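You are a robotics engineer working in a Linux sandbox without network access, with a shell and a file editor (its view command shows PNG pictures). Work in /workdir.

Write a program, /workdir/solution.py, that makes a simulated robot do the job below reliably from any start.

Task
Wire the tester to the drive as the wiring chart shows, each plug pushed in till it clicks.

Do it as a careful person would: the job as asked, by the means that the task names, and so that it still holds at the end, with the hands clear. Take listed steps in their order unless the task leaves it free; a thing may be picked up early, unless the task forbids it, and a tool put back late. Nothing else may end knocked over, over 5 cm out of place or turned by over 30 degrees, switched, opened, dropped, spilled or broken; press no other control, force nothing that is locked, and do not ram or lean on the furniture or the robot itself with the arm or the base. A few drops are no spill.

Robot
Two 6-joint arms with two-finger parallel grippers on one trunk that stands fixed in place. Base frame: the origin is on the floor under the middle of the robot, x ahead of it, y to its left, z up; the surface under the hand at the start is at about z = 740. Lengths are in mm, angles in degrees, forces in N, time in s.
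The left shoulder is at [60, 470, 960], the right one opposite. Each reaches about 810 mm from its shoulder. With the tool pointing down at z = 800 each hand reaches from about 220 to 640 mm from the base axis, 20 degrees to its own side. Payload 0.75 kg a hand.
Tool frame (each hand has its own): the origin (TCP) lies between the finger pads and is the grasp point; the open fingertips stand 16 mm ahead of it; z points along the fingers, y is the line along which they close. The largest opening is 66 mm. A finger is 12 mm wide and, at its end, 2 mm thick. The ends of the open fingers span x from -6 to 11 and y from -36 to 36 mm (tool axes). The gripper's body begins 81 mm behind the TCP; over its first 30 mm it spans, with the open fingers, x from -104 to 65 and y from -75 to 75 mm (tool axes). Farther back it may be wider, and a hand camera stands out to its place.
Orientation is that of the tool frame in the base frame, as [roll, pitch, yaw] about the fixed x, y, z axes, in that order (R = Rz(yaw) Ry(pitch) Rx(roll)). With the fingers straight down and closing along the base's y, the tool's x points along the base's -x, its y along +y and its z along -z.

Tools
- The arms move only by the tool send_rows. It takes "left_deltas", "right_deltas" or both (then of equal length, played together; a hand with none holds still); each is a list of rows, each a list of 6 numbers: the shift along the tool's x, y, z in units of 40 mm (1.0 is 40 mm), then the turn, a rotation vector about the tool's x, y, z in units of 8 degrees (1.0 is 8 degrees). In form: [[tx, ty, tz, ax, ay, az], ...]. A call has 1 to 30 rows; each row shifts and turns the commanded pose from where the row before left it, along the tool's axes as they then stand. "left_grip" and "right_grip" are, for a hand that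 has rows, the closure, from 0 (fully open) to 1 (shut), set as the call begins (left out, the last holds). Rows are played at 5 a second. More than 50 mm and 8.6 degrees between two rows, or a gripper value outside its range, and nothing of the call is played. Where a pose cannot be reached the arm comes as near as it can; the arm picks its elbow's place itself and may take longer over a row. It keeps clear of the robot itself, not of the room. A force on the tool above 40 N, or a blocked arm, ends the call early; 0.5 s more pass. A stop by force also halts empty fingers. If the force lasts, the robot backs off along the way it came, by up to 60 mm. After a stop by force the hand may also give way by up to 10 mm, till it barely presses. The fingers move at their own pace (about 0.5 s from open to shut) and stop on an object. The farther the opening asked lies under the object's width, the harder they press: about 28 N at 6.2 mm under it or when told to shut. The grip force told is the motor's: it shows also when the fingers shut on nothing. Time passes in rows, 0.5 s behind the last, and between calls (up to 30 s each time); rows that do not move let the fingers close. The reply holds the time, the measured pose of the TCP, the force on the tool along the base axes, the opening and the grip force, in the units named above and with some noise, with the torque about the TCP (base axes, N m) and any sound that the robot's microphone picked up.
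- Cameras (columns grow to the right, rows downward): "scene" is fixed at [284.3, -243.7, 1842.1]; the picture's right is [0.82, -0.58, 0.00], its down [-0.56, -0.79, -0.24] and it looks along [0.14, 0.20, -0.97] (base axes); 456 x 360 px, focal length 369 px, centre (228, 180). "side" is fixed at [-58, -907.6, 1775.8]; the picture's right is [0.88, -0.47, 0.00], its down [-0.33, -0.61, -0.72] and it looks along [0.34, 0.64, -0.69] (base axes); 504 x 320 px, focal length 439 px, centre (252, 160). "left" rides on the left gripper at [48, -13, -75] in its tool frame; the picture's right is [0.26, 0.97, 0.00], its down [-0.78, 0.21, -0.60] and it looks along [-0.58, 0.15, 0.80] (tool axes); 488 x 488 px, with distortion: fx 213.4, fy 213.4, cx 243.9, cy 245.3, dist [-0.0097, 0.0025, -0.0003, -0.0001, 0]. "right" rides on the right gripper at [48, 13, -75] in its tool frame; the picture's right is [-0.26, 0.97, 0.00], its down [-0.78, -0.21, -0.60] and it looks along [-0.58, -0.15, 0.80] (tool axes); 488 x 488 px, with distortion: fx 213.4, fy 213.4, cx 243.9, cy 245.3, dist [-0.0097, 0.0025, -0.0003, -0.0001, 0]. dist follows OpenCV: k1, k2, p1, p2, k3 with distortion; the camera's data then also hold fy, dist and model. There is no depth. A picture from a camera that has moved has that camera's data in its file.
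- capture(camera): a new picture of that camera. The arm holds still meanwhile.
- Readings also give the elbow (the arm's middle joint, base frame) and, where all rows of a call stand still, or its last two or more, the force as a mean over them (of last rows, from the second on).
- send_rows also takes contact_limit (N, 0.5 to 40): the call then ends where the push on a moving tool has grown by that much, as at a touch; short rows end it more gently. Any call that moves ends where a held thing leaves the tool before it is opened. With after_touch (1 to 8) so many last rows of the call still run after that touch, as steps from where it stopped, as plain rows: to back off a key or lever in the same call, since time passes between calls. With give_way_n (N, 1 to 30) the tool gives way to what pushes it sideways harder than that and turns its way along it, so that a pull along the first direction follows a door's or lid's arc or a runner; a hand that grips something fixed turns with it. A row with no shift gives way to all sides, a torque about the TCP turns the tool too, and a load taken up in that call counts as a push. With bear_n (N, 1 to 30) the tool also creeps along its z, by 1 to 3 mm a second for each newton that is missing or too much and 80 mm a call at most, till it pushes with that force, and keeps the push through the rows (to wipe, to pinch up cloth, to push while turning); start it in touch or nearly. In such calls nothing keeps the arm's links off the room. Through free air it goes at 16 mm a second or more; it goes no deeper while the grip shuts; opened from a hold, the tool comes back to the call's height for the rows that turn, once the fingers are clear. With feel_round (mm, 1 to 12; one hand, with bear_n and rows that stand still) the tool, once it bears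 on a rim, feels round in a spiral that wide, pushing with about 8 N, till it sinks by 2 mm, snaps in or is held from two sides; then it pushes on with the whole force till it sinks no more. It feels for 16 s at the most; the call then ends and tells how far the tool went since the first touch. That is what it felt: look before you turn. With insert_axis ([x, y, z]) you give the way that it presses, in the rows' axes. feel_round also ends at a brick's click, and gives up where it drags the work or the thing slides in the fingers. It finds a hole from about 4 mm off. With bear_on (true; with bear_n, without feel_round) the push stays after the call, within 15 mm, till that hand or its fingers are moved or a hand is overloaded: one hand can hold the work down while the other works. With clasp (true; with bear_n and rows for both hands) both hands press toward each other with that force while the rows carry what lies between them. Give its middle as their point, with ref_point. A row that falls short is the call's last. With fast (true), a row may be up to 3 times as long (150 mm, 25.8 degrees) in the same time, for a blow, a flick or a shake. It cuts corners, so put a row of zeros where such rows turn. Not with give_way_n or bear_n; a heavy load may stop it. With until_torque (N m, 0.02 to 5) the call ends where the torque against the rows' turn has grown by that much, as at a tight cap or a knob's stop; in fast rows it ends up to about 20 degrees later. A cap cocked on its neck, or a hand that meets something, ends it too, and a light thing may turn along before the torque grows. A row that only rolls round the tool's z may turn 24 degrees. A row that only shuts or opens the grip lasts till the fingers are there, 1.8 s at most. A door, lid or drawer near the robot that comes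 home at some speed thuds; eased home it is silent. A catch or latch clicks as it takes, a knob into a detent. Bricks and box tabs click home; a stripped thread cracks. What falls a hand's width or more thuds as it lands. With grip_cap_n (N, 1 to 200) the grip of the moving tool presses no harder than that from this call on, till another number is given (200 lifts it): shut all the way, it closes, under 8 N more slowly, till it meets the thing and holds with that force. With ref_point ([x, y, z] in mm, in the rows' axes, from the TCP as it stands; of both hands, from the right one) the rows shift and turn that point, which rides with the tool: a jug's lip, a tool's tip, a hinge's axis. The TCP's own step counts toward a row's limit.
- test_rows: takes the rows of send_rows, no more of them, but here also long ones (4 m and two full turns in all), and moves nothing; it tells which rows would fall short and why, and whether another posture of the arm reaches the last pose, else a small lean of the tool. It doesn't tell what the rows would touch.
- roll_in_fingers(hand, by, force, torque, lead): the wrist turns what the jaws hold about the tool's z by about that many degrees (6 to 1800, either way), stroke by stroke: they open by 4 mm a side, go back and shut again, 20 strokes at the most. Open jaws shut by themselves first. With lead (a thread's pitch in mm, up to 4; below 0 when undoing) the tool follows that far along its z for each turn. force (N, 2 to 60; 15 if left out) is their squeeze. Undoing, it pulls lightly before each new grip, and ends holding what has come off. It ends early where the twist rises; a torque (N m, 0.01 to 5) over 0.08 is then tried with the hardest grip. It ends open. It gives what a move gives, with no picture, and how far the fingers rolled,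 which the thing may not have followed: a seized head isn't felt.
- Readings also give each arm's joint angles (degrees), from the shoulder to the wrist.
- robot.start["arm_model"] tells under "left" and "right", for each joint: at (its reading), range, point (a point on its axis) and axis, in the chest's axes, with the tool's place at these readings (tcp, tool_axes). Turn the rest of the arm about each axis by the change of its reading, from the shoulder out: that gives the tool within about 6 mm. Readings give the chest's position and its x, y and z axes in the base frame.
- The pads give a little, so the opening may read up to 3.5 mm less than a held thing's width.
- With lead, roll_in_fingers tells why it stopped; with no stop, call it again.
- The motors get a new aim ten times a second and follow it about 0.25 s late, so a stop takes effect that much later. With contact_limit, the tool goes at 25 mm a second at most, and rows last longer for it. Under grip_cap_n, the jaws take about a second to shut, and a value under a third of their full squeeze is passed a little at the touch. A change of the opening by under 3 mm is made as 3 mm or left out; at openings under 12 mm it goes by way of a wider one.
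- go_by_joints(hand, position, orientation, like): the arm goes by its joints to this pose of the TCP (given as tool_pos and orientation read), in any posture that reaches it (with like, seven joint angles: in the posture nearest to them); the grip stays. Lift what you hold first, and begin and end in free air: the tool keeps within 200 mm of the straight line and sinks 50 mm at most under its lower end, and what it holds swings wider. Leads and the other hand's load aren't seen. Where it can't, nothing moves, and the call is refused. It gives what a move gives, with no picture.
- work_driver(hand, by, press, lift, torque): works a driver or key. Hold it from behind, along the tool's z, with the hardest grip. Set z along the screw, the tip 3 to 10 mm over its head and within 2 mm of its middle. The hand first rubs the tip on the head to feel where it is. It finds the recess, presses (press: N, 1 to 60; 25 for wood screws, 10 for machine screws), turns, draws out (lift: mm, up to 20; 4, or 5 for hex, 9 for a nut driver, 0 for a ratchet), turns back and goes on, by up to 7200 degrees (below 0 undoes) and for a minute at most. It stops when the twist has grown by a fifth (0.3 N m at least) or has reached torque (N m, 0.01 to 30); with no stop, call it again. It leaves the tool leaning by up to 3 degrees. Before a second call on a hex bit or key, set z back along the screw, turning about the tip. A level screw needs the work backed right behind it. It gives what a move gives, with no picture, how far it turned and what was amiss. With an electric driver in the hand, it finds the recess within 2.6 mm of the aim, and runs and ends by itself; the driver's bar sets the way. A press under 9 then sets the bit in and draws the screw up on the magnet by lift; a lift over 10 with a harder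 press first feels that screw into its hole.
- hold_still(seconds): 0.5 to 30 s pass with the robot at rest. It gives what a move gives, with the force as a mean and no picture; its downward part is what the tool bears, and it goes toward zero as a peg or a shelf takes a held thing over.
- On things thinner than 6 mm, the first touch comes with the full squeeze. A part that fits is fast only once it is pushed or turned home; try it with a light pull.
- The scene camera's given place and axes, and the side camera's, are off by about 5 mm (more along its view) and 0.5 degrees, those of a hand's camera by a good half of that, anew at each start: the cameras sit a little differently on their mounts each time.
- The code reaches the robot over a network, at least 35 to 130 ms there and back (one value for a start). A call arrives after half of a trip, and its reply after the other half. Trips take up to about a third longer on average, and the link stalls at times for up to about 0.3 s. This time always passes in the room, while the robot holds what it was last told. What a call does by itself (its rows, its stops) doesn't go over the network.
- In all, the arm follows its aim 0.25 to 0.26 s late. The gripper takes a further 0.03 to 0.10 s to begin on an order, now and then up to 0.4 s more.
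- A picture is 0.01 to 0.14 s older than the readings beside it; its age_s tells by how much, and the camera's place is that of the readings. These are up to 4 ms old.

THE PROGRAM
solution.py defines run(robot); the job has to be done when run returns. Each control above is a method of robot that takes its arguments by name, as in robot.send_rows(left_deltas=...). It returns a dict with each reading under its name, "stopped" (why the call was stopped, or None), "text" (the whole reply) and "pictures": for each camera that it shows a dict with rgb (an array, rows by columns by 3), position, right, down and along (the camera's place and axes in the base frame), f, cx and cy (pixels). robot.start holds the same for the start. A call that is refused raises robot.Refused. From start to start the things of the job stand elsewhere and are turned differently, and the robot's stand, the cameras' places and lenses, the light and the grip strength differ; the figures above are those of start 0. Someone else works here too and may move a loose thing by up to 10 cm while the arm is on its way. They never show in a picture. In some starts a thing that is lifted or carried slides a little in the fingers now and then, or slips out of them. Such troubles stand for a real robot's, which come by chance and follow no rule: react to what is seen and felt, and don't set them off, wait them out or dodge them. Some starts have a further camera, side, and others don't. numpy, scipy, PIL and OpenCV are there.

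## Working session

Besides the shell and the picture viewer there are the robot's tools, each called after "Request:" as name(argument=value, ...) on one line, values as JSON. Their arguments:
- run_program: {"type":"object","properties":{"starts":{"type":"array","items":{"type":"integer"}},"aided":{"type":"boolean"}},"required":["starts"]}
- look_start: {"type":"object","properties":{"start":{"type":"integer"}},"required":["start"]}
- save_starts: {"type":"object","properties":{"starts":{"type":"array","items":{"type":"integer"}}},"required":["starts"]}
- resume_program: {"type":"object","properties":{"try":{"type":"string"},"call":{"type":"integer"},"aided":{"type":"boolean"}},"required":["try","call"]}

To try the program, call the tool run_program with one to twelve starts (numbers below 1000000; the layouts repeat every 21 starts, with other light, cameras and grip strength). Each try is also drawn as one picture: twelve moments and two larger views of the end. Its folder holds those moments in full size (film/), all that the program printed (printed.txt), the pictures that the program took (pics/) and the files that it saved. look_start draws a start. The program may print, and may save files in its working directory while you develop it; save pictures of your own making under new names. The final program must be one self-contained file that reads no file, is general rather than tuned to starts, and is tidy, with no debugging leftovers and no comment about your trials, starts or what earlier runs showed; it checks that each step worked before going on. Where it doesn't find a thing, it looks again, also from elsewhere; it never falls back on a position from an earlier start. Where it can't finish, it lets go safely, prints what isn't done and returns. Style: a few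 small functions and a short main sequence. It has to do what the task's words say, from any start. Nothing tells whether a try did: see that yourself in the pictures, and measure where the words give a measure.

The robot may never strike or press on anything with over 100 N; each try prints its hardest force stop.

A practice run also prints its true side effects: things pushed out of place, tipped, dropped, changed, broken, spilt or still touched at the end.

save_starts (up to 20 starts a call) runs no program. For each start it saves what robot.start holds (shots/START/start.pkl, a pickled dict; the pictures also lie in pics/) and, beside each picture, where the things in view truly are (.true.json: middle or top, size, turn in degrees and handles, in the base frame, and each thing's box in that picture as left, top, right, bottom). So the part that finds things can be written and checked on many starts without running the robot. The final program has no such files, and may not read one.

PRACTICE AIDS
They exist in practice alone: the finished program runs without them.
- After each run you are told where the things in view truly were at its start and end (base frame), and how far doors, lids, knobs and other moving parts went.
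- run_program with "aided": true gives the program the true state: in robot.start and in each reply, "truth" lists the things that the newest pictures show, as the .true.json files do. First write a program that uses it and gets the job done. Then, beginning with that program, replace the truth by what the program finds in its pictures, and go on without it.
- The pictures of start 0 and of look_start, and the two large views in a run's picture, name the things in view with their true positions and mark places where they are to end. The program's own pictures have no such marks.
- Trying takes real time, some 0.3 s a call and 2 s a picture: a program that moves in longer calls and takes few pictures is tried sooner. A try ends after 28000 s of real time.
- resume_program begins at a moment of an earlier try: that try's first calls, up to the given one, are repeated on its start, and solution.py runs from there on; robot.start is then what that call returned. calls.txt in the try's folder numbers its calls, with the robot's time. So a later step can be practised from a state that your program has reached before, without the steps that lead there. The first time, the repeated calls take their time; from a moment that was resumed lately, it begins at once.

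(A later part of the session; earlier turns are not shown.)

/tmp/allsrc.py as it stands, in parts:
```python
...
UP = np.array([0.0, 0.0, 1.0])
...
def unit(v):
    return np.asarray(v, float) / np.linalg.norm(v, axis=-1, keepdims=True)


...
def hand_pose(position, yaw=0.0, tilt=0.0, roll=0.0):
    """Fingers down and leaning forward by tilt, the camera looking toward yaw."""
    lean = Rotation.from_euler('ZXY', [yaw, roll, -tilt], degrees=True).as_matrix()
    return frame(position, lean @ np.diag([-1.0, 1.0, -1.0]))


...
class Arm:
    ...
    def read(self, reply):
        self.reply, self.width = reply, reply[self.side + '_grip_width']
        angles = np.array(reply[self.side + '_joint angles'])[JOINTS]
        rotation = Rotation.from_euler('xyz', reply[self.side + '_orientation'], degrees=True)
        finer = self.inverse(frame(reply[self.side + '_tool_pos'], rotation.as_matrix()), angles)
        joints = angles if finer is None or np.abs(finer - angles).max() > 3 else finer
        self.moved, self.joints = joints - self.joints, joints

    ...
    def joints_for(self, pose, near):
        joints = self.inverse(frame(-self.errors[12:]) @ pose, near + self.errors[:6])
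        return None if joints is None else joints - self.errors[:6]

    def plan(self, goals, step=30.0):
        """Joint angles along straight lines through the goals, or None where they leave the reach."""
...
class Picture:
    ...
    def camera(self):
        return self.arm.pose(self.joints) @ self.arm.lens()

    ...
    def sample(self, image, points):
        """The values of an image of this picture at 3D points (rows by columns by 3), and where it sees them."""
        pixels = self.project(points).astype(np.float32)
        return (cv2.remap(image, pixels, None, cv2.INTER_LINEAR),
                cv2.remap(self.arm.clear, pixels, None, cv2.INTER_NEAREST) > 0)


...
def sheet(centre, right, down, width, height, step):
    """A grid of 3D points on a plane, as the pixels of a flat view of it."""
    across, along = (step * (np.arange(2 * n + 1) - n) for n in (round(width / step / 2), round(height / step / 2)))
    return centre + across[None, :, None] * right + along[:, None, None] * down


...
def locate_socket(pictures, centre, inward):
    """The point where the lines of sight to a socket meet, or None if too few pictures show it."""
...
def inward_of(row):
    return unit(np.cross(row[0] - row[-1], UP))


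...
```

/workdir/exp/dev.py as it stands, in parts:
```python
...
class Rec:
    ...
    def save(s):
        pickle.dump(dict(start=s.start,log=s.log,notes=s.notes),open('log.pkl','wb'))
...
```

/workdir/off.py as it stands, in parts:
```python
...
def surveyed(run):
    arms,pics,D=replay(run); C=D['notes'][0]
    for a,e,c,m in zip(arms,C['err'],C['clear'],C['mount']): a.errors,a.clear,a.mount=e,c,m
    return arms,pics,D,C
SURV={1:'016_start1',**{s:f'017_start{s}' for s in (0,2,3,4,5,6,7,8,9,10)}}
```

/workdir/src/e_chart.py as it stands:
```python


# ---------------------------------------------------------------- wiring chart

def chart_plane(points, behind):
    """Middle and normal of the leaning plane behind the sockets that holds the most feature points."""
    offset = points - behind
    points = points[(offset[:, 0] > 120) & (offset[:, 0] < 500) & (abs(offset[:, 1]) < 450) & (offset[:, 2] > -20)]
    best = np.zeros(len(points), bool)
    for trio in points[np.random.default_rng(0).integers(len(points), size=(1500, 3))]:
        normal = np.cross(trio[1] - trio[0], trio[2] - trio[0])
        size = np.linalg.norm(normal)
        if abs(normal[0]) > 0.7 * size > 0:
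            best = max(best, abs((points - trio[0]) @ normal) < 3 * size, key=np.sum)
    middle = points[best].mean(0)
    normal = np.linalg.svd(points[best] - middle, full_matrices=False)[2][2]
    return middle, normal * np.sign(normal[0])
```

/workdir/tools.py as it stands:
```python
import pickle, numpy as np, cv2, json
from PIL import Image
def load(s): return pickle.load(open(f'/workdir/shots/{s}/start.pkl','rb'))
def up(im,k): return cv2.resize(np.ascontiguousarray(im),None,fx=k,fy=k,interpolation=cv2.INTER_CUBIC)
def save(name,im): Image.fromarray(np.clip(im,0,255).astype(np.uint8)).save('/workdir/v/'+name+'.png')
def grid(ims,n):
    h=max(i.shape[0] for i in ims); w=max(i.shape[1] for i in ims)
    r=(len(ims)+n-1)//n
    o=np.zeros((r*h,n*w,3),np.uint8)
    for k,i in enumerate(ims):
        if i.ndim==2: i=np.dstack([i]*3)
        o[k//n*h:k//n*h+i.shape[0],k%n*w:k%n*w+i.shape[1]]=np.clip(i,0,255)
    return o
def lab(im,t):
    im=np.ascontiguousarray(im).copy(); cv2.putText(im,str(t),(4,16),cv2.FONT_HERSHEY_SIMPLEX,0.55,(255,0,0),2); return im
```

```bash
cd /workdir; cat > /tmp/a.py <<'EOF'
from off import *
CH=pickle.load(open('charts.pkl','rb'))
S={s:surveyed(SURV[s]) for s in (0,1,8,9)}
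for back,side,h,tilt in [(300,100,130,65),(330,100,130,70),(330,130,150,65),(300,130,160,60),(280,100,160,60),(330,100,100,75),(300,100,130,75)]:
    o=[]
    for s,(arms,pics,D,C) in S.items():
        pts,m,n,T=CH[s]; right=unit(np.cross(n,UP)); down=np.cross(n,right)
        c=np.array(T['centre']); c=m+right*((c-m)@right)+down*(m[2]-913)/0.87
        G_=sheet(c+50*down,right,down,400,270,10)
        for a in arms:
            a.joints=a.joints_for(hand_pose((300,a.sign*400,1000)),a.zero)
            P=hand_pose(m+[-back,a.sign*side,h],-a.sign*np.degrees(np.arctan2(side,back)),tilt); path=a.plan([P])
            if path is None: o.append('--'); continue
            p=[p for p in pics if p.arm is a][0]; p.joints=path[-1]
            o.append('%d%%/%d'%(100*p.sample(p.grey,G_)[1].mean(),min(q[4] for q in path)))
    print(back,side,h,tilt,*o)
EOF
./py /tmp/a.py
```

```text
300 100 130 65 89%/29 89%/29 91%/50 89%/14 90%/49 90%/21 90%/36 91%/36
330 100 130 70 84%/33 84%/33 87%/51 83%/20 86%/51 84%/27 85%/41 86%/40
330 130 150 65 91%/26 92%/25 93%/48 91%/6 92%/46 93%/15 93%/35 93%/35
300 130 160 60 94%/24 95%/23 95%/47 95%/10 95%/45 97%/14 95%/29 96%/30
280 100 160 60 87%/30 88%/29 89%/54 87%/13 88%/52 89%/19 89%/34 89%/35
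330 100 100 75 82%/32 82%/32 85%/48 81%/20 84%/48 82%/26 83%/39 84%/38
300 100 130 75 68%/29 69%/29 72%/47 68%/14 71%/47 69%/22 70%/36 70%/35
```

```bash
cd /workdir; cat >> src/e_chart.py <<'EOF'


def flat_view(pictures, points, shade):
    """The pictures blended on a sheet, near ones counting most; each is scaled so that this percentile is 1."""
    total, weights = 0, 1e-30
    for picture in pictures:
        flat, seen = picture.sample(picture.rgb.astype(np.float32), points)
        if seen.mean() > 0.2:
            weight = seen[..., None] * np.linalg.norm(points - picture.camera()[:3, 3], axis=2, keepdims=True) ** -8
            total, weights = total + weight * flat / np.percentile(flat[seen], shade, axis=0), weights + weight
    return np.where(weights > 1e-29, total / weights, 1.0).astype(np.float32)


def word(ink):
    """The lettering in a strip, stretched to a fixed size, as a unit vector."""
    parts, _ = ndimage.label(ink > 0.45 * np.percentile(ink, 97))
    cut = np.r_[parts[0], parts[-1], parts[:, 0], parts[:, -1], 0]
    down, across = np.nonzero(~np.isin(parts, cut))
    if len(down) < 20:
        return np.zeros(64 * 16)
    crop = cv2.resize(ink[down.min():down.max() + 1, across.min():across.max() + 1], (64, 16), interpolation=cv2.INTER_AREA)
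    crop = cv2.GaussianBlur(crop, (0, 0), 1.0)
    return unit((crop - crop.mean()).ravel())


def chart_rows(pictures, middle, normal):
    """Each row of the chart from the top down: the lead's colour and the words at its two ends."""
    right = unit(np.cross(normal, UP))
    flat = flat_view(pictures, sheet(middle, right, np.cross(normal, right), 560, 460, 1.0), 75)
    paper = cv2.morphologyEx(flat, cv2.MORPH_CLOSE, np.ones((35, 35)))
    ink = 1 - (flat / cv2.blur(paper, (15, 15))).min(2)
    bars, _ = ndimage.label(cv2.morphologyEx(ink, cv2.MORPH_OPEN, np.ones((3, 61))) > 0.3)
    rows = []
    for number, (high, wide) in enumerate(ndimage.find_objects(bars), 1):
        y, left, right = (high.start + high.stop) // 2, wide.start, wide.stop
        if 130 < right - left < 260 and high.stop - high.start < 25 and left > 85 and y > 25:
            colour = np.median(flat[y - 1:y + 2, left:right], axis=(0, 1)) / np.median(paper[y, left:right], axis=0)
            rows.append((colour, word(ink[y - 24:y + 24, left - 85:left - 3]), word(ink[y - 24:y + 24, right + 3:right + 125])))
    return rows, flat, ink


def label(pictures, socket, inward):
    """The word above a socket."""
    near = [p for p in pictures if unit(socket - p.camera()[:3, 3]) @ inward > 0.6]
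    points = sheet(socket + 23 * UP, np.cross(inward, UP), -UP, 42, 18, 0.25)
    light = flat_view(near, points, 30).mean(2)
    return word(light - 1), light
EOF
cat > /tmp/a.py <<'EOF'
from off import *
CH=pickle.load(open('charts.pkl','rb')); ims=[]; L=[]
for s in sorted(SURV):
    arms,pics,D,C=surveyed(SURV[s]); pts,m,n,T=CH[s]
    rows,flat,ink=chart_rows([p for p in pics if p.camera()[2,3]>1000],m,n)
    ims.append(cv2.resize(flat*220,None,fx=.5,fy=.5,interpolation=cv2.INTER_AREA))
    o=[]; strip=[]
    for k,row in enumerate(C['rows']):
        P=[locate_socket(pics,x,inward_of(row)) for x in row]; P=[x if p is None else p for p,x in zip(P,row)]
        W=[label(pics,x,inward_of(row)) for x in P]; strip+=[w[1][::2,::2]*70 for w in W]
        if rows:
            M=np.array([r[1+k] for r in rows])@np.array([w[0] for w in W]).T; i,j=linear_sum_assignment(-M)
            M2=M.copy(); M2[i,j]=-1
            o.append(f'{j} min {M[i,j].min():.2f} margin {(M[i,j]-M2.max(1)[i]).min():.2f}')
    L.append(np.hstack(strip)); print(s,len(rows),*o)
print(np.array([r[0] for r in rows]))
A=grid(ims,4); B=np.dstack([np.vstack(L).clip(0,255)]*3)
save('a',np.vstack([A,np.pad(B,((0,0),(0,A.shape[1]-B.shape[1]),(0,0)))]))
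EOF
./py /tmp/a.py
```

```text
Traceback (most recent call last):
  File "/tmp/a.py", line 5, in <module>
    rows,flat,ink=chart_rows([p for p in pics if p.camera()[2,3]>1000],m,n)
                  ~~~~~~~~~~^^^^^^^^^^^^^^^^^^^^^^^^^^^^^^^^^^^^^^^^^^^^^^^
  File "/tmp/allsrc.py", line 451, in chart_rows
    rows.append((colour, word(ink[y - 24:y + 24, left - 85:left - 3]), word(ink[y - 24:y + 24, right + 3:right + 125])))
                                                                       ~~~~^^^^^^^^^^^^^^^^^^^^^^^^^^^^^^^^^^^^^^^^^^^
  File "/tmp/allsrc.py", line 429, in word
    parts, _ = ndimage.label(ink > 0.45 * np.percentile(ink, 97))
                                          ~~~~~~~~~~~~~^^^^^^^^^
IndexError: index -1 is out of bounds for axis 0 with size 0
```

View /workdir/v/a.png

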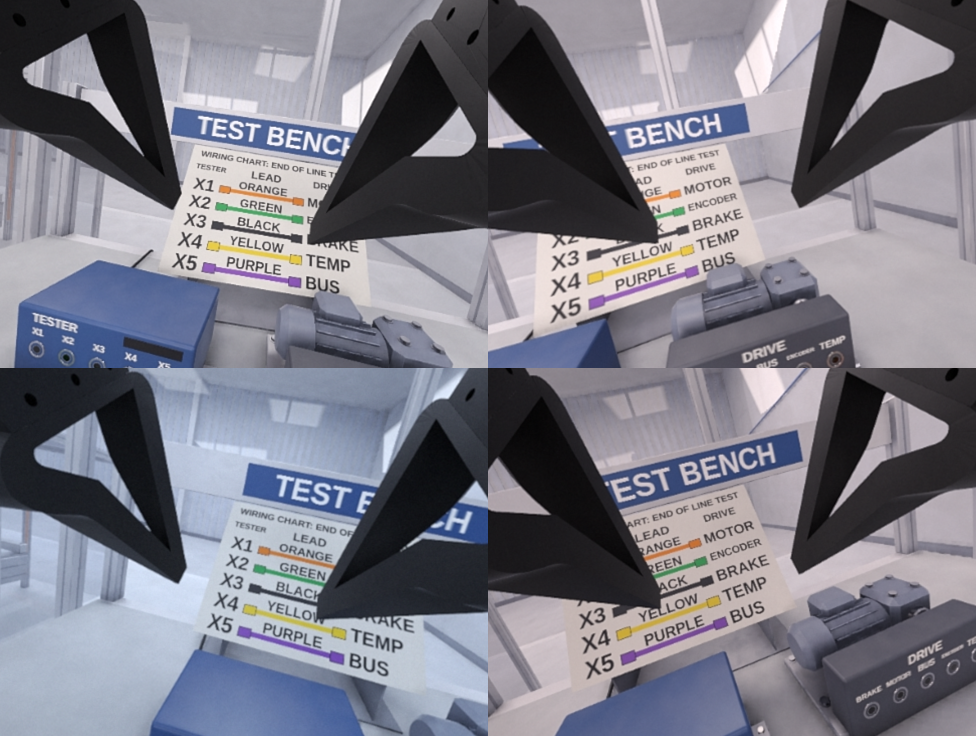

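```bash
cd /workdir; ls; ls src exp; wc -l src/*.py; cat src/a_core.py
```

```text
cache1.pkl
cal1.pkl
charts.pkl
exp
off.py
pics
py
runs
shots
solution.py
src
start0
tools.py
v
exp:
an1.py
ba.py
dev.py
e1.py
e10.py
e11.py
e2.py
e3.py
e4.py
e5.py
e6.py
e7.py
e8.py
e9.py
fit1.py
fit2.py
fit3.py
kin.py
lib0.py

src:
a_core.py
b_calib.py
c_sockets.py
d_survey.py
e_chart.py
  192 src/a_core.py
   69 src/b_calib.py
   71 src/c_sockets.py
   64 src/d_survey.py
   64 src/e_chart.py
  460 total
"""Wire the tester to the drive as the wiring chart shows.

Poses are 4 x 4 matrices in the base frame; lengths are in mm, angles in degrees.
"""
import itertools

import cv2
import numpy as np
from scipy import ndimage
from scipy.optimize import least_squares, linear_sum_assignment
from scipy.spatial.transform import Rotation

UP = np.array([0.0, 0.0, 1.0])
JOINTS = [0, 1, 3, 4, 5, 6]
FRICTION = np.array([0.27, 0.62, 0.45, 0.11, 0.13, 0.28])  # how far each joint trails its command


# ---------------------------------------------------------------- geometry

def unit(v):
    return np.asarray(v, float) / np.linalg.norm(v, axis=-1, keepdims=True)


def frame(position=(0, 0, 0), rotation=np.eye(3)):
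    pose = np.eye(4)
    pose[:3, :3], pose[:3, 3] = rotation, position
    return pose


def turn(rotvec):
    return cv2.Rodrigues(np.radians(np.asarray(rotvec, float)))[0]


def rotvec(rotation):
    return Rotation.from_matrix(rotation).as_rotvec(degrees=True)


def place(pose, points):
    return np.asarray(points, float) @ pose[:3, :3].T + pose[:3, 3]


def hand_pose(position, yaw=0.0, tilt=0.0, roll=0.0):
    """Fingers down and leaning forward by tilt, the camera looking toward yaw."""
    lean = Rotation.from_euler('ZXY', [yaw, roll, -tilt], degrees=True).as_matrix()
    return frame(position, lean @ np.diag([-1.0, 1.0, -1.0]))


def line(start, end, step=30.0, step_turn=6.5):
    """Poses along the straight way from start to end, without the first."""
    shift, spin = end[:3, 3] - start[:3, 3], rotvec(end[:3, :3] @ start[:3, :3].T)
    count = int(max(np.linalg.norm(shift) / step, np.linalg.norm(spin) / step_turn)) + 1
    return [frame(start[:3, 3] + shift * k / count, turn(spin * k / count) @ start[:3, :3])
            for k in range(1, count + 1)]


# ---------------------------------------------------------------- arms

class Arm:
    """One arm, steered by its true pose: the readings corrected by `errors`."""

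    def __init__(self, robot, side):
        self.robot, self.side, self.sign = robot, side, 1 if side == 'left' else -1
        model, chest = robot.start['arm_model'][side], robot.start['chest position']
        self.zero = np.array(model['at'])[JOINTS]
        self.limits = np.array(model['range'])[JOINTS]
        self.pivots = np.array(model['point'])[JOINTS] + chest
        self.axes = unit(np.array(model['axis'])[JOINTS])
        self.tool = frame(np.add(model['tcp'], chest), turn(rotvec(np.transpose(model['tool_axes']))))
        self.errors = np.zeros(15)  # joint zeros, camera shift, camera turn, shift of the arm
        self.trail = np.zeros(6)    # -1 to 1: on which side of its friction each joint rests
        self.clear = None           # the pixels that the open fingers leave free
        self.joints = self.zero
        self.read(robot.start)
        camera = robot.start['pictures'][side]
        given = frame(camera['position'], np.transpose([camera[k] for k in ('right', 'down', 'along')]))
        self.mount = np.linalg.inv(self.forward(self.joints)[0]) @ given
        self.mount[:3, :3] = turn(rotvec(self.mount[:3, :3]))

    def forward(self, joints):
        """The tool's pose at these joint angles, and its Jacobian."""
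        pose, axes, pivots = np.eye(4), [], []
        for axis, pivot, angle in zip(self.axes, self.pivots, joints - self.zero):
            axes.append(pose[:3, :3] @ axis)
            pivots.append(place(pose, pivot))
            spin = turn(axis * angle)
            pose = pose @ frame(pivot - spin @ pivot, spin)
        pose = pose @ self.tool
        return pose, np.vstack([np.radians(np.cross(axes, pose[:3, 3] - pivots)).T, np.transpose(axes)])

    def inverse(self, goal, joints):
        """The joint angles near the given ones that reach goal, or None."""
        for _ in range(40):
            pose, jacobian = self.forward(joints)
            miss = np.r_[goal[:3, 3] - pose[:3, 3], rotvec(goal[:3, :3] @ pose[:3, :3].T)]
            if np.abs(miss).max() < 0.005:
                return joints
            step = np.linalg.lstsq(jacobian, miss, rcond=None)[0]
            joints = joints + step * min(1.0, 20 / np.abs(step).max())
        return None

    def read(self, reply):
        self.reply, self.width = reply, reply[self.side + '_grip_width']
        angles = np.array(reply[self.side + '_joint angles'])[JOINTS]
        rotation = Rotation.from_euler('xyz', reply[self.side + '_orientation'], degrees=True)
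        finer = self.inverse(frame(reply[self.side + '_tool_pos'], rotation.as_matrix()), angles)
        joints = angles if finer is None or np.abs(finer - angles).max() > 3 else finer
        self.moved, self.joints = joints - self.joints, joints

    def pose(self, joints=None):
        joints = self.joints if joints is None else joints
        return frame(self.errors[12:]) @ self.forward(joints + self.errors[:6])[0]

    def lens(self):
        """The camera's pose in the tool frame."""
        return self.mount @ frame(self.errors[6:9], turn(self.errors[9:12]))

    def joints_for(self, pose, near):
        joints = self.inverse(frame(-self.errors[12:]) @ pose, near + self.errors[:6])
        return None if joints is None else joints - self.errors[:6]

    def plan(self, goals, step=30.0):
        """Joint angles along straight lines through the goals, or None where they leave the reach."""
        path, start = [self.joints], self.pose()
        for goal in goals:
            for pose in line(start, goal, step):
                joints = self.joints_for(pose, path[-1])
                if joints is None or np.abs(joints - np.clip(joints, *self.limits.T)).max() > 0:
                    return None
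                path.append(joints)
            start = goal
        return path

    def play(self, path, rest=1, grip=None, **options):
        """Send the joints along a path, each led by as much as its friction holds it back."""
        trail, rows = self.trail, []
        last = self.forward(path[0] + trail * FRICTION)[0]
        for before, joints in zip(path, path[1:]):
            lead = np.clip((joints - before) / 0.06, -1, 1)
            trail = trail + (np.sign(lead) - trail) * lead ** 2
            for pose in line(last, self.forward(joints + trail * FRICTION)[0], 45, 8):
                change, last = np.linalg.inv(last) @ pose, pose
                rows.append(np.r_[change[:3, 3] / 40, rotvec(change[:3, :3]) / 8].tolist())
        rows += [[0.0] * 6] * rest
        if grip is not None:
            options[self.side + '_grip'] = float(1 - grip / 66)
        for first in range(0, len(rows), 30):
            self.read(self.robot.send_rows(**{self.side + '_deltas': rows[first:first + 30]}, **options))
            if self.reply['stopped']:
                trail = np.zeros(6)
                break
        self.trail = trail
        return not self.reply['stopped']

    def move(self, *goals, step=30.0, **options):
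        path = self.plan(goals, step)
        return path is not None and self.play(path, **options)

    def look(self):
        return Picture(self, self.robot.capture(camera=self.side)['pictures'][self.side])


class Picture:
    """An undistorted picture from a hand's camera."""

    def __init__(self, arm, data):
        self.arm, self.joints, self.width = arm, arm.joints, arm.width
        self.matrix = np.array([[data['f'], 0, data['cx']],
                                [0, data.get('fy', data['f']), data['cy']], [0, 0, 1.0]])
        size = data['rgb'].shape[1::-1]
        maps = cv2.initUndistortRectifyMap(self.matrix, np.array(data.get('dist', np.zeros(5)), float),
                                           None, self.matrix, size, cv2.CV_32FC1)
        self.rgb = cv2.remap(data['rgb'], *maps, cv2.INTER_CUBIC, borderMode=cv2.BORDER_REPLICATE)
        self.grey = cv2.cvtColor(self.rgb, cv2.COLOR_RGB2GRAY)
        self.features = None

    def camera(self):
        return self.arm.pose(self.joints) @ self.arm.lens()

    def project(self, points):
        seen = place(np.linalg.inv(self.camera()), points)
        seen[..., 2] = np.maximum(seen[..., 2], 1.0)
        return (seen[..., :2] / seen[..., 2:]) * self.matrix.diagonal()[:2] + self.matrix[:2, 2]

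    def rays(self, pixels):
        """Directions of these pixels in the camera's own axes."""
        return unit(np.c_[pixels, np.ones(len(pixels))] @ np.linalg.inv(self.matrix).T)

    def sample(self, image, points):
        """The values of an image of this picture at 3D points (rows by columns by 3), and where it sees them."""
        pixels = self.project(points).astype(np.float32)
        return (cv2.remap(image, pixels, None, cv2.INTER_LINEAR),
                cv2.remap(self.arm.clear, pixels, None, cv2.INTER_NEAREST) > 0)
```

```bash
cd /workdir; cat src/b_calib.py src/c_sockets.py src/d_survey.py src/e_chart.py
```

```text
# ---------------------------------------------------------------- calibration

ERROR_SPREAD = np.array([2, 1, 1, 4, 2, 4] + [2.0] * 3 + [0.35] * 3 + [0.8] * 3)


def mask_fingers(arm, pictures):
    """The fingers are what stays dark in all of a hand's pictures."""
    light = np.percentile([p.grey for p in pictures if p.arm is arm], 85, axis=0)
    dark = ndimage.binary_opening(light < 0.5 * np.percentile(light, 70), iterations=2)
    arm.clear = (~ndimage.binary_dilation(dark, iterations=3, border_value=1)).astype(np.uint8)


def matched_rays(first, second):
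    """Rays, in each camera's axes, to features that both pictures show."""
    for picture in (first, second):
        if picture.features is None:
            finder = cv2.SIFT_create(1200, contrastThreshold=0.015, enable_precise_upscale=True)
            free = cv2.erode(picture.arm.clear, np.ones((7, 7)))
            spots, looks = finder.detectAndCompute(cv2.normalize(picture.grey, None, 0, 255, cv2.NORM_MINMAX), free)
            picture.features = np.array([spot.pt for spot in spots]), looks
    if min(len(first.features[0]), len(second.features[0])) < 15:
        return None
    pairs = cv2.BFMatcher().knnMatch(first.features[1], second.features[1], k=2)
    pairs = np.array([(a.queryIdx, a.trainIdx) for a, b in pairs if a.distance < 0.68 * b.distance])
    if len(pairs) < 15:
        return None
    here, there = first.rays(first.features[0][pairs[:, 0]]), second.rays(second.features[0][pairs[:, 1]])
    agree = cv2.findEssentialMat(here[:, :2] / here[:, 2:], there[:, :2] / there[:, 2:], np.eye(3),
                                 cv2.RANSAC, 0.999, 0.004)[1]
    if agree is None or agree.sum() < 12:
        return None
    return here[agree.ravel() > 0], there[agree.ravel() > 0]


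def calibrate(arms, pictures):
    """Set the arms' errors so that the rays to the same feature meet. Returns the points where they do."""
    found = [(i, k, matched_rays(pictures[i], pictures[k]))
             for i, k in itertools.combinations(range(len(pictures)), 2)]
    found = [(i, k, *rays) for i, k, rays in found if rays is not None]
    one, other = (np.concatenate([np.full(len(pair[2]), pair[n]) for pair in found]) for n in (0, 1))
    here, there = (np.concatenate([pair[n] for pair in found]) for n in (2, 3))
    weight = np.concatenate([np.full(len(pair[2]), (1 + len(pair[2]) / 15) ** -0.5) for pair in found])

    def sights(errors):
        for arm, own in zip(arms, errors.reshape(2, -1)):
            arm.errors = own * ERROR_SPREAD
        cameras = np.array([picture.camera() for picture in pictures])
        return (cameras[one, :3, 3], cameras[other, :3, 3] - cameras[one, :3, 3],
                np.einsum('nij,nj->ni', cameras[one, :3, :3], here),
                np.einsum('nij,nj->ni', cameras[other, :3, :3], there))

    def misses(errors):
        _, base, a, b = sights(errors)
        across_a, across_b = np.cross(base, a), np.cross(base, b)
        size = np.sqrt((across_a ** 2 + across_b ** 2).sum(1) + 25)
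        return pictures[0].matrix[0, 0] * (across_a * b).sum(1) / size

    errors = np.concatenate([arm.errors / ERROR_SPREAD for arm in arms])
    for tolerance in (30, 10, 4, 2, 1, 0.6, 0.4, 0.4, 0.4):
        miss = misses(errors)
        trust = weight / np.hypot(miss, tolerance) * 1.5
        slopes = np.transpose([(misses(errors + step) - miss) * trust / 1e-3 for step in 1e-3 * np.eye(30)])
        errors = errors - np.linalg.solve(slopes.T @ slopes + np.eye(30), slopes.T @ (miss * trust) + errors)
    eye, base, a, b = sights(errors)
    normal = np.cross(a, b)
    points = eye + a * ((np.cross(base, b) * normal).sum(1) / (normal ** 2).sum(1))[:, None]
    return points[(np.abs(misses(errors)) < 0.7) & (np.linalg.norm(normal, axis=1) > 0.15)]


# ---------------------------------------------------------------- sockets

TABLE_Z = 740.0
# Brightness of a socket from its middle outward: hole, lip, lead-in, ring, panel.
SOCKET_RADII = [0, 4.3, 4.9, 5.5, 6.2, 8.1, 8.8, 10.7, 11.4, 20]
SOCKET_SHADES = [0, 0, 0.7, 0.7, 0.3, 0.3, 1, 1, 0.3, 0.3]


def sheet(centre, right, down, width, height, step):
    """A grid of 3D points on a plane, as the pixels of a flat view of it."""
    across, along = (step * (np.arange(2 * n + 1) - n) for n in (round(width / step / 2), round(height / step / 2)))
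    return centre + across[None, :, None] * right + along[:, None, None] * down


def socket_likeness(picture, points, step):
    """How much the picture looks like a socket at each point of a sheet; NaN where it is hidden."""
    half = round(13 / step)
    shades = np.interp(np.hypot(*np.ogrid[-4 * half:4 * half + 1, -4 * half:4 * half + 1]) * step / 4,
                       SOCKET_RADII, SOCKET_SHADES)
    pattern = ndimage.gaussian_filter(shades, 4 * 0.5 / step)[::4, ::4].astype(np.float32)
    flat, seen = picture.sample(picture.grey.astype(np.float32), points)
    if not seen.any():
        return np.full(seen.shape, np.nan)
    likeness = np.pad(cv2.matchTemplate(flat, pattern, cv2.TM_CCOEFF_NORMED), half)
    whole = ndimage.minimum_filter(seen, 2 * half - 1, mode='constant')
    return np.where(whole, likeness, np.nan)


def sweep_for_sockets(pictures):
    """Rough places of the sockets: where upright planes, swept across the bench, show one in all pictures."""
    found = []
    for x in np.arange(440, 660, 4.0):
        points = sheet([x, -50, TABLE_Z + 50], [0, -1, 0], -UP, 1100, 90, 1.5)
        each = np.array([socket_likeness(p, points, 1.5) for p in pictures if p.camera()[0, 3] < x - 60])
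        score = np.nansum(each, 0) / (np.isfinite(each).sum(0) + 2)
        peaks = (score == ndimage.maximum_filter(score, 9)) & (score > 0.2)
        found += zip(score[peaks], points[peaks])
    places = []
    for _, point in sorted(found, key=lambda pair: -pair[0]):
        if all(np.hypot(*(point - other)[:2] * [0.3, 1]) > 25 for other in places):
            places.append(point)
    return places


def sight_socket(picture, centre, inward, reach=4.0):
    """Where on its panel one picture shows the socket, or None."""
    points = sheet(centre, np.cross(inward, UP), -UP, 26 + 2 * reach, 26 + 2 * reach, 0.25)
    likeness = np.nan_to_num(socket_likeness(picture, points, 0.25))
    peak = np.unravel_index(likeness.argmax(), likeness.shape)
    around = tuple(slice(k - 2, k + 3) for k in peak)
    if likeness[peak] < 0.6 or not likeness[around].all():
        return None
    weight = likeness[around] - likeness[around].min()
    return (points[around] * weight[..., None] ** 2).sum((0, 1)) / (weight ** 2).sum()


def locate_socket(pictures, centre, inward):
    """The point where the lines of sight to a socket meet, or None if too few pictures show it."""
    for reach in (7.0, 3.0):
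        eyes = [(p.camera()[:3, 3], p) for p in pictures]
        sights = [(eye, sight_socket(p, centre, inward, reach)) for eye, p in eyes
                  if unit(centre - eye) @ inward > 0.45]
        sights = [(eye, spot) for eye, spot in sights if spot is not None]
        if len(sights) < 3:
            return None
        across = np.array([(np.eye(3) - np.outer(unit(spot - eye), unit(spot - eye)))
                           / np.linalg.norm(spot - eye) ** 2 for eye, spot in sights])
        centre = np.linalg.solve(across.sum(0), np.einsum('nij,nj->i', across, [spot for _, spot in sights]))
    return centre


# ---------------------------------------------------------------- survey

# Places of the left hand (x, y, z, yaw, tilt); the right hand's are their mirror images.
TOP_VIEWS = [(330, 315, 1000, 0, -20), (350, 135, 980, 0, -10)]
SURVEY_VIEWS = TOP_VIEWS + [
    (420, 95, 1040, 0, 45), (400, 125, 900, 0, 20), (430, 75, 860, 10, 30), (440, 255, 870, -25, 20),
    (340, 335, 920, -35, 25), (340, 185, 840, 0, 15), (380, 95, 900, 40, 15), (400, 215, 900, 75, 5),
    (350, 265, 860, 90, 25)]
MIRROR_Y = -65


def park(arm):
    return arm.move(hand_pose((300, 400 * arm.sign, 1000)), grip=66)


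def tour(arm, poses):
    """Pictures from those of the poses that the arm reaches."""
    pictures = [arm.look() for pose in poses if arm.move(pose, rest=3, grip=66)]
    park(arm)
    return pictures


def mirrored(arm, views):
    return [hand_pose((x, MIRROR_Y + arm.sign * y, z), arm.sign * yaw, tilt) for x, y, z, yaw, tilt in views]


def socket_rows(places):
    """The two best rows of evenly spaced sockets among the places, the left one first."""
    places, rows = np.array(places), []
    for first, last in itertools.combinations(places, 2):
        row = np.linspace(first, last, 5)
        gaps = np.linalg.norm((row[:, None] - places) * [0.4, 1, 1], axis=2).min(1)
        if 120 < abs(first[1] - last[1]) < 220 and abs(first[2] - last[2]) < 6 and (gaps < 5).sum() >= 4:
            rows.append((np.minimum(gaps, 10).sum(), row[np.argsort(-row[:, 1])]))
    best = []
    for _, row in sorted(rows, key=lambda pair: pair[0]):
        if all(abs(row[2, 1] - other[2, 1]) > 180 for other in best):
            best.append(row)
    return sorted(best[:2], key=lambda row: -row[2, 1])


def inward_of(row):
    return unit(np.cross(row[0] - row[-1], UP))


def survey(arms):
    """Calibrate both arms and find the sockets. Returns the rows of sockets and all pictures."""
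    pictures = []
    for arm in arms:
        pictures += tour(arm, mirrored(arm, SURVEY_VIEWS))
        mask_fingers(arm, pictures)
    calibrate(arms, pictures)
    rows = socket_rows(sweep_for_sockets(pictures))
    for arm, row in zip(arms, rows):
        for socket in row:
            way = socket - arm.pivots[0]
            yaw = np.degrees(np.arctan2(way[1], way[0])) * 0.55
            pose = hand_pose(socket + 35 * UP - turn(yaw * UP) @ [65, 0, 0], yaw, 15)
            pictures += [arm.look()] if arm.move(pose, rest=3) else []
        park(arm)
    calibrate(arms, pictures)
    return rows, pictures


# ---------------------------------------------------------------- wiring chart

def chart_plane(points, behind):
    """Middle and normal of the leaning plane behind the sockets that holds the most feature points."""
    offset = points - behind
    points = points[(offset[:, 0] > 120) & (offset[:, 0] < 500) & (abs(offset[:, 1]) < 450) & (offset[:, 2] > -20)]
    best = np.zeros(len(points), bool)
    for trio in points[np.random.default_rng(0).integers(len(points), size=(1500, 3))]:
        normal = np.cross(trio[1] - trio[0], trio[2] - trio[0])
        size = np.linalg.norm(normal)
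        if abs(normal[0]) > 0.7 * size > 0:
            best = max(best, abs((points - trio[0]) @ normal) < 3 * size, key=np.sum)
    middle = points[best].mean(0)
    normal = np.linalg.svd(points[best] - middle, full_matrices=False)[2][2]
    return middle, normal * np.sign(normal[0])


def flat_view(pictures, points, shade):
    """The pictures blended on a sheet, near ones counting most; each is scaled so that this percentile is 1."""
    total, weights = 0, 1e-30
    for picture in pictures:
        flat, seen = picture.sample(picture.rgb.astype(np.float32), points)
        if seen.mean() > 0.2:
            weight = seen[..., None] * np.linalg.norm(points - picture.camera()[:3, 3], axis=2, keepdims=True) ** -8
            total, weights = total + weight * flat / np.percentile(flat[seen], shade, axis=0), weights + weight
    return np.where(weights > 1e-29, total / weights, 1.0).astype(np.float32)


def word(ink):
    """The lettering in a strip, stretched to a fixed size, as a unit vector."""
    parts, _ = ndimage.label(ink > 0.45 * np.percentile(ink, 97))
    cut = np.r_[parts[0], parts[-1], parts[:, 0], parts[:, -1], 0]
    down, across = np.nonzero(~np.isin(parts, cut))
    if len(down) < 20:
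        return np.zeros(64 * 16)
    crop = cv2.resize(ink[down.min():down.max() + 1, across.min():across.max() + 1], (64, 16), interpolation=cv2.INTER_AREA)
    crop = cv2.GaussianBlur(crop, (0, 0), 1.0)
    return unit((crop - crop.mean()).ravel())


def chart_rows(pictures, middle, normal):
    """Each row of the chart from the top down: the lead's colour and the words at its two ends."""
    right = unit(np.cross(normal, UP))
    flat = flat_view(pictures, sheet(middle, right, np.cross(normal, right), 560, 460, 1.0), 75)
    paper = cv2.morphologyEx(flat, cv2.MORPH_CLOSE, np.ones((35, 35)))
    ink = 1 - (flat / cv2.blur(paper, (15, 15))).min(2)
    bars, _ = ndimage.label(cv2.morphologyEx(ink, cv2.MORPH_OPEN, np.ones((3, 61))) > 0.3)
    rows = []
    for number, (high, wide) in enumerate(ndimage.find_objects(bars), 1):
        y, left, right = (high.start + high.stop) // 2, wide.start, wide.stop
        if 130 < right - left < 260 and high.stop - high.start < 25 and left > 85 and y > 25:
            colour = np.median(flat[y - 1:y + 2, left:right], axis=(0, 1)) / np.median(paper[y, left:right], axis=0)
            rows.append((colour, word(ink[y - 24:y + 24, left - 85:left - 3]), word(ink[y - 24:y + 24, right + 3:right + 125])))
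    return rows, flat, ink


def label(pictures, socket, inward):
    """The word above a socket."""
    near = [p for p in pictures if unit(socket - p.camera()[:3, 3]) @ inward > 0.6]
    points = sheet(socket + 23 * UP, np.cross(inward, UP), -UP, 42, 18, 0.25)
    light = flat_view(near, points, 30).mean(2)
    return word(light - 1), light
```

```bash
cd /workdir; cat off.py tools.py exp/dev.py exp/e8.py; cat /tmp/a.py
```

```text
import sys,pickle,glob,time,json,numpy as np
from tools import *
G={}
def loadsrc():
    src=''.join(open(f).read() for f in sorted(glob.glob('/workdir/src/*.py')))
    open('/tmp/allsrc.py','w').write(src); exec(compile(src,'/tmp/allsrc.py','exec'),G); return G
globals().update({k:v for k,v in loadsrc().items() if not k.startswith('__')})
np.set_printoptions(precision=2,suppress=True,linewidth=180)
class R_: pass
def replay(run):
    D=pickle.load(open(f'/workdir/runs/{run}/log.pkl','rb')); r=R_(); r.start=D['start']
    arms=[Arm(r,s) for s in ('left','right')]; pics=[]
    for n,(name,k,rep) in enumerate(D['log']):
        if name=='capture':
            c=k['camera']
            if c in('left','right'):
                p=Picture(arms[c=='right'],rep['pictures'][c]); p.call=n; p.truth=rep.get('truth'); pics.append(p)
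        elif 'left_tool_pos' in rep:
            for a in arms: a.read(rep)
    return arms,pics,D
def truth(s):
    T={}
    for f in glob.glob(f'/workdir/shots/{s}/pics/*.true.json'):
        for t in json.load(open(f))['things']:
            if 'plug' in t['name']: T[(t['name'].split()[0],t['centre'][1]>-50)]=np.array(t['centre'])
    return T
def surveyed(run):
    arms,pics,D=replay(run); C=D['notes'][0]
    for a,e,c,m in zip(arms,C['err'],C['clear'],C['mount']): a.errors,a.clear,a.mount=e,c,m
    return arms,pics,D,C
SURV={1:'016_start1',**{s:f'017_start{s}' for s in (0,2,3,4,5,6,7,8,9,10)}}
import pickle, numpy as np, cv2, json
from PIL import Image
def load(s): return pickle.load(open(f'/workdir/shots/{s}/start.pkl','rb'))
def up(im,k): return cv2.resize(np.ascontiguousarray(im),None,fx=k,fy=k,interpolation=cv2.INTER_CUBIC)
def save(name,im): Image.fromarray(np.clip(im,0,255).astype(np.uint8)).save('/workdir/v/'+name+'.png')
def grid(ims,n):
    h=max(i.shape[0] for i in ims); w=max(i.shape[1] for i in ims)
    r=(len(ims)+n-1)//n
    o=np.zeros((r*h,n*w,3),np.uint8)
    for k,i in enumerate(ims):
        if i.ndim==2: i=np.dstack([i]*3)
        o[k//n*h:k//n*h+i.shape[0],k%n*w:k%n*w+i.shape[1]]=np.clip(i,0,255)
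    return o
def lab(im,t):
    im=np.ascontiguousarray(im).copy(); cv2.putText(im,str(t),(4,16),cv2.FONT_HERSHEY_SIMPLEX,0.55,(255,0,0),2); return im


import pickle, time
np.set_printoptions(precision=1, suppress=True, linewidth=170)
class Rec:
    def __init__(s, robot):
        s.r=robot; s.start=robot.start; s.Refused=robot.Refused; s.log=[]; s.notes=[]
    def __getattr__(s,name):
        f=getattr(s.r,name)
        def g(**k):
            r=f(**k); s.log.append((name,k,r)); return r
        return g
    def save(s):
        pickle.dump(dict(start=s.start,log=s.log,notes=s.notes),open('log.pkl','wb'))
def cached(robot,s):
    C=pickle.load(open(f'/workdir/cache{s}.pkl','rb')); arms=[Arm(robot,x) for x in ('left','right')]
    for a,e,c,m in zip(arms,C['err'],C['clear'],C['mount']): a.errors,a.clear,a.mount=e,c,m
    return arms,C
def extra(rep):
    return ' | '.join(l for l in rep['text'].split('\n') if not l.startswith(('left','right','chest','time','truth')))[:400]
def show(tag,a,T=None):
    r=a.reply; P=a.pose()
    print(tag,'t%.0f'%r['time'],P[:3,3],'' if T is None else f'err {P[:3,3]-T[:3,3]} {rotvec(P[:3,:3]@T[:3,:3].T)}','F',np.array(r[a.side+'_ft_force']),'w',a.width,r[a.side+'_finger_force'],extra(r))
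def tplug(robot,colour,near):
    T=robot.capture(camera='side').get('truth',[]) ; T=[t for t in T if t['name']==colour+' plug']
    if T:
        t=min(T,key=lambda t:np.linalg.norm(np.array(t['centre'])-near)); print('   truth',t['centre'],t['yaw'],t['tilt'])
STIFF=np.array([1.33,4.5,4.1,1.0,1.45,0.5])
def strain(a,point,F):
    P,J=a.forward(a.joints+a.errors[:6]); r=(point-P[:3,3])/1000
    return (J[:3].T@F*180/np.pi/1000+J[3:].T@np.cross(r,F))/STIFF
def command(a,c0,c1,rest=3,**o):
    n=int(np.abs(c1-c0).max()/1.0)+1; last=a.forward(c0)[0]; rows=[]
    for k in range(1,n+1):
        pose=a.forward(c0+(c1-c0)*k/n)[0]; ch=np.linalg.inv(last)@pose; last=pose
        rows.append(np.r_[ch[:3,3]/40,rotvec(ch[:3,:3])/8].tolist())
    a.read(a.robot.send_rows(**{a.side+'_deltas':rows+[[0.0]*6]*rest},**o))
    return a.joints if a.reply['stopped'] else c1
up=lambda T,h: frame(T[:3,3]+h*UP,T[:3,:3])
def job(robot,a,colour,c,yaw,S,tilt=20):
    ax=np.array([np.cos(np.radians(yaw)),np.sin(np.radians(yaw)),0]); tip=np.array(c)+28.5*ax
    G=hand_pose(tip-31*ax,yaw,tilt); G[:3,3]-=11*G[:3,2]
    assert a.move(up(G,120),up(G,45),grip=26)
    a.move(up(G,22),grip=26)
    for h in (10,2,-1): a.move(up(G,h),rest=2)
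    a.play([a.joints],rest=4,grip=0)
    hold=np.linalg.inv(a.pose())@hand_pose(tip,yaw,0); hold[:3,:3]=G[:3,:3].T@hand_pose(tip,yaw,0)[:3,:3]; hold[1,3]=0
    a.move(up(G,80))
    S=np.array(S); at=lambda d: hand_pose(S-[d,0,0])@np.linalg.inv(hold)
    assert a.move(up(at(50),40),at(40))
    for d in (25,15,9,4,1,-2): a.move(at(d),rest=2)
    def rep(tag):
        T=a.pose()@hold; print(tag,'tip',T[:3,3]-S,rotvec(T[:3,:3]@hand_pose(S)[:3,:3].T),'F',np.array(a.reply[a.side+'_mean force']),extra(a.reply)[:100])
    rep('in'); c=a.joints+a.trail*FRICTION; X=np.array([1.0,0,0])
    for F in (2,4,6,8,10,12,14,16,18,20,22,24,26,28,30):
        T=a.pose()@hold; goal=hand_pose(T[:3,3]+0.5*X)@np.linalg.inv(hold)
        s=strain(a,T[:3,3],F*X)
        if abs(s[0])>6.3: s=strain(a,T[:3,3],F*X+(abs(s[0])-6.3)/abs(strain(a,T[:3,3],np.array([0,1.0,0]))[0])*np.array([0,-a.sign,0]))
        c=command(a,c,a.joints_for(goal,a.joints)+a.trail*FRICTION+s); rep(F)
        if 'click' in a.reply['text'] or a.reply['stopped'] or ((a.pose()@hold)[0,3]-S[0])>18: break
    tplug(robot,colour,S)
    c=command(a,c,a.joints); rep('unload'); a.trail=np.zeros(6)
    a.play([a.joints],rest=4,grip=24)
    a.move(up(at(0),15),up(at(20),60)); a.look(); tplug(robot,colour,S)
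    a.move(hand_pose((300,a.sign*400,1000)))
def run(robot):
    robot=Rec(robot)
    (L,R),C=cached(robot,1)
    for a in (L,R): a.move(hand_pose((300,a.sign*400,1000)))
    job(robot,R,'purple',[316,-416,747.6],-95,min(C['sockets'],key=lambda s:abs(s[1]+369)),10)
    job(robot,L,'green',[471,193,747.6],91,[496.5,12.1,783.5])
    robot.save()
from off import *
CH=pickle.load(open('charts.pkl','rb')); ims=[]; L=[]
for s in sorted(SURV):
    arms,pics,D,C=surveyed(SURV[s]); pts,m,n,T=CH[s]
    rows,flat,ink=chart_rows([p for p in pics if p.camera()[2,3]>1000],m,n)
    ims.append(cv2.resize(flat*220,None,fx=.5,fy=.5,interpolation=cv2.INTER_AREA))
    o=[]; strip=[]
    for k,row in enumerate(C['rows']):
        P=[locate_socket(pics,x,inward_of(row)) for x in row]; P=[x if p is None else p for p,x in zip(P,row)]
        W=[label(pics,x,inward_of(row)) for x in P]; strip+=[w[1][::2,::2]*70 for w in W]
        if rows:
            M=np.array([r[1+k] for r in rows])@np.array([w[0] for w in W]).T; i,j=linear_sum_assignment(-M)
            M2=M.copy(); M2[i,j]=-1
            o.append(f'{j} min {M[i,j].min():.2f} margin {(M[i,j]-M2.max(1)[i]).min():.2f}')
    L.append(np.hstack(strip)); print(s,len(rows),*o)
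print(np.array([r[0] for r in rows]))
A=grid(ims,4); B=np.dstack([np.vstack(L).clip(0,255)]*3)
save('a',np.vstack([A,np.pad(B,((0,0),(0,A.shape[1]-B.shape[1]),(0,0)))]))
```

```bash
cd /workdir; python3 - <<'E'
import re
s=open('src/e_chart.py').read()
s=s.replace("if 130 < right - left < 260 and high.stop - high.start < 25 and left > 85 and y > 25:","if 130 < right - left < 260 and high.stop - high.start < 25 and 85 < left < right < 500 and 25 < y < 435:")
open('src/e_chart.py','w').write(s)
E
rm -f v/a.png; time ./py /tmp/a.py
```

```text
0 5 [0 1 2 3 4] min 0.89 margin 0.07 [1 3 0 4 2] min 0.76 margin 0.63
1 5 [0 1 2 3 4] min 0.91 margin 0.11 [1 3 0 4 2] min 0.80 margin 0.61
2 5 [0 1 2 3 4] min 0.91 margin 0.11 [1 3 0 4 2] min 0.72 margin 0.58
3 4 [0 2 3 4] min 0.91 margin 0.12 [1 0 4 2] min 0.76 margin 0.59
4 5 [0 1 2 3 4] min 0.92 margin 0.10 [1 3 0 4 2] min 0.03 margin -0.27
5 5 [0 1 2 3 4] min 0.90 margin 0.09 [1 3 0 4 2] min 0.83 margin 0.42
6 5 [0 1 2 3 4] min 0.88 margin 0.12 [1 3 0 4 2] min 0.77 margin 0.48
7 5 [0 1 2 3 4] min 0.90 margin 0.13 [1 3 0 4 2] min 0.70 margin 0.51
8 5 [0 1 2 3 4] min 0.85 margin 0.07 [1 3 0 4 2] min 0.82 margin 0.64
9 5 [0 1 2 3 4] min 0.68 margin 0.09 [1 3 0 4 2] min 0.87 margin 0.76
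10 4 [0 2 3 4] min 0.90 margin 0.11 [1 0 4 2] min 0.88 margin 0.74
[[0.92 0.63 0.33]
 [0.3  0.3  0.33]
 [0.98 0.89 0.34]
 [0.62 0.42 0.82]]
real	1m0.788s
user	1m1.732s
sys	0m0.309s
```

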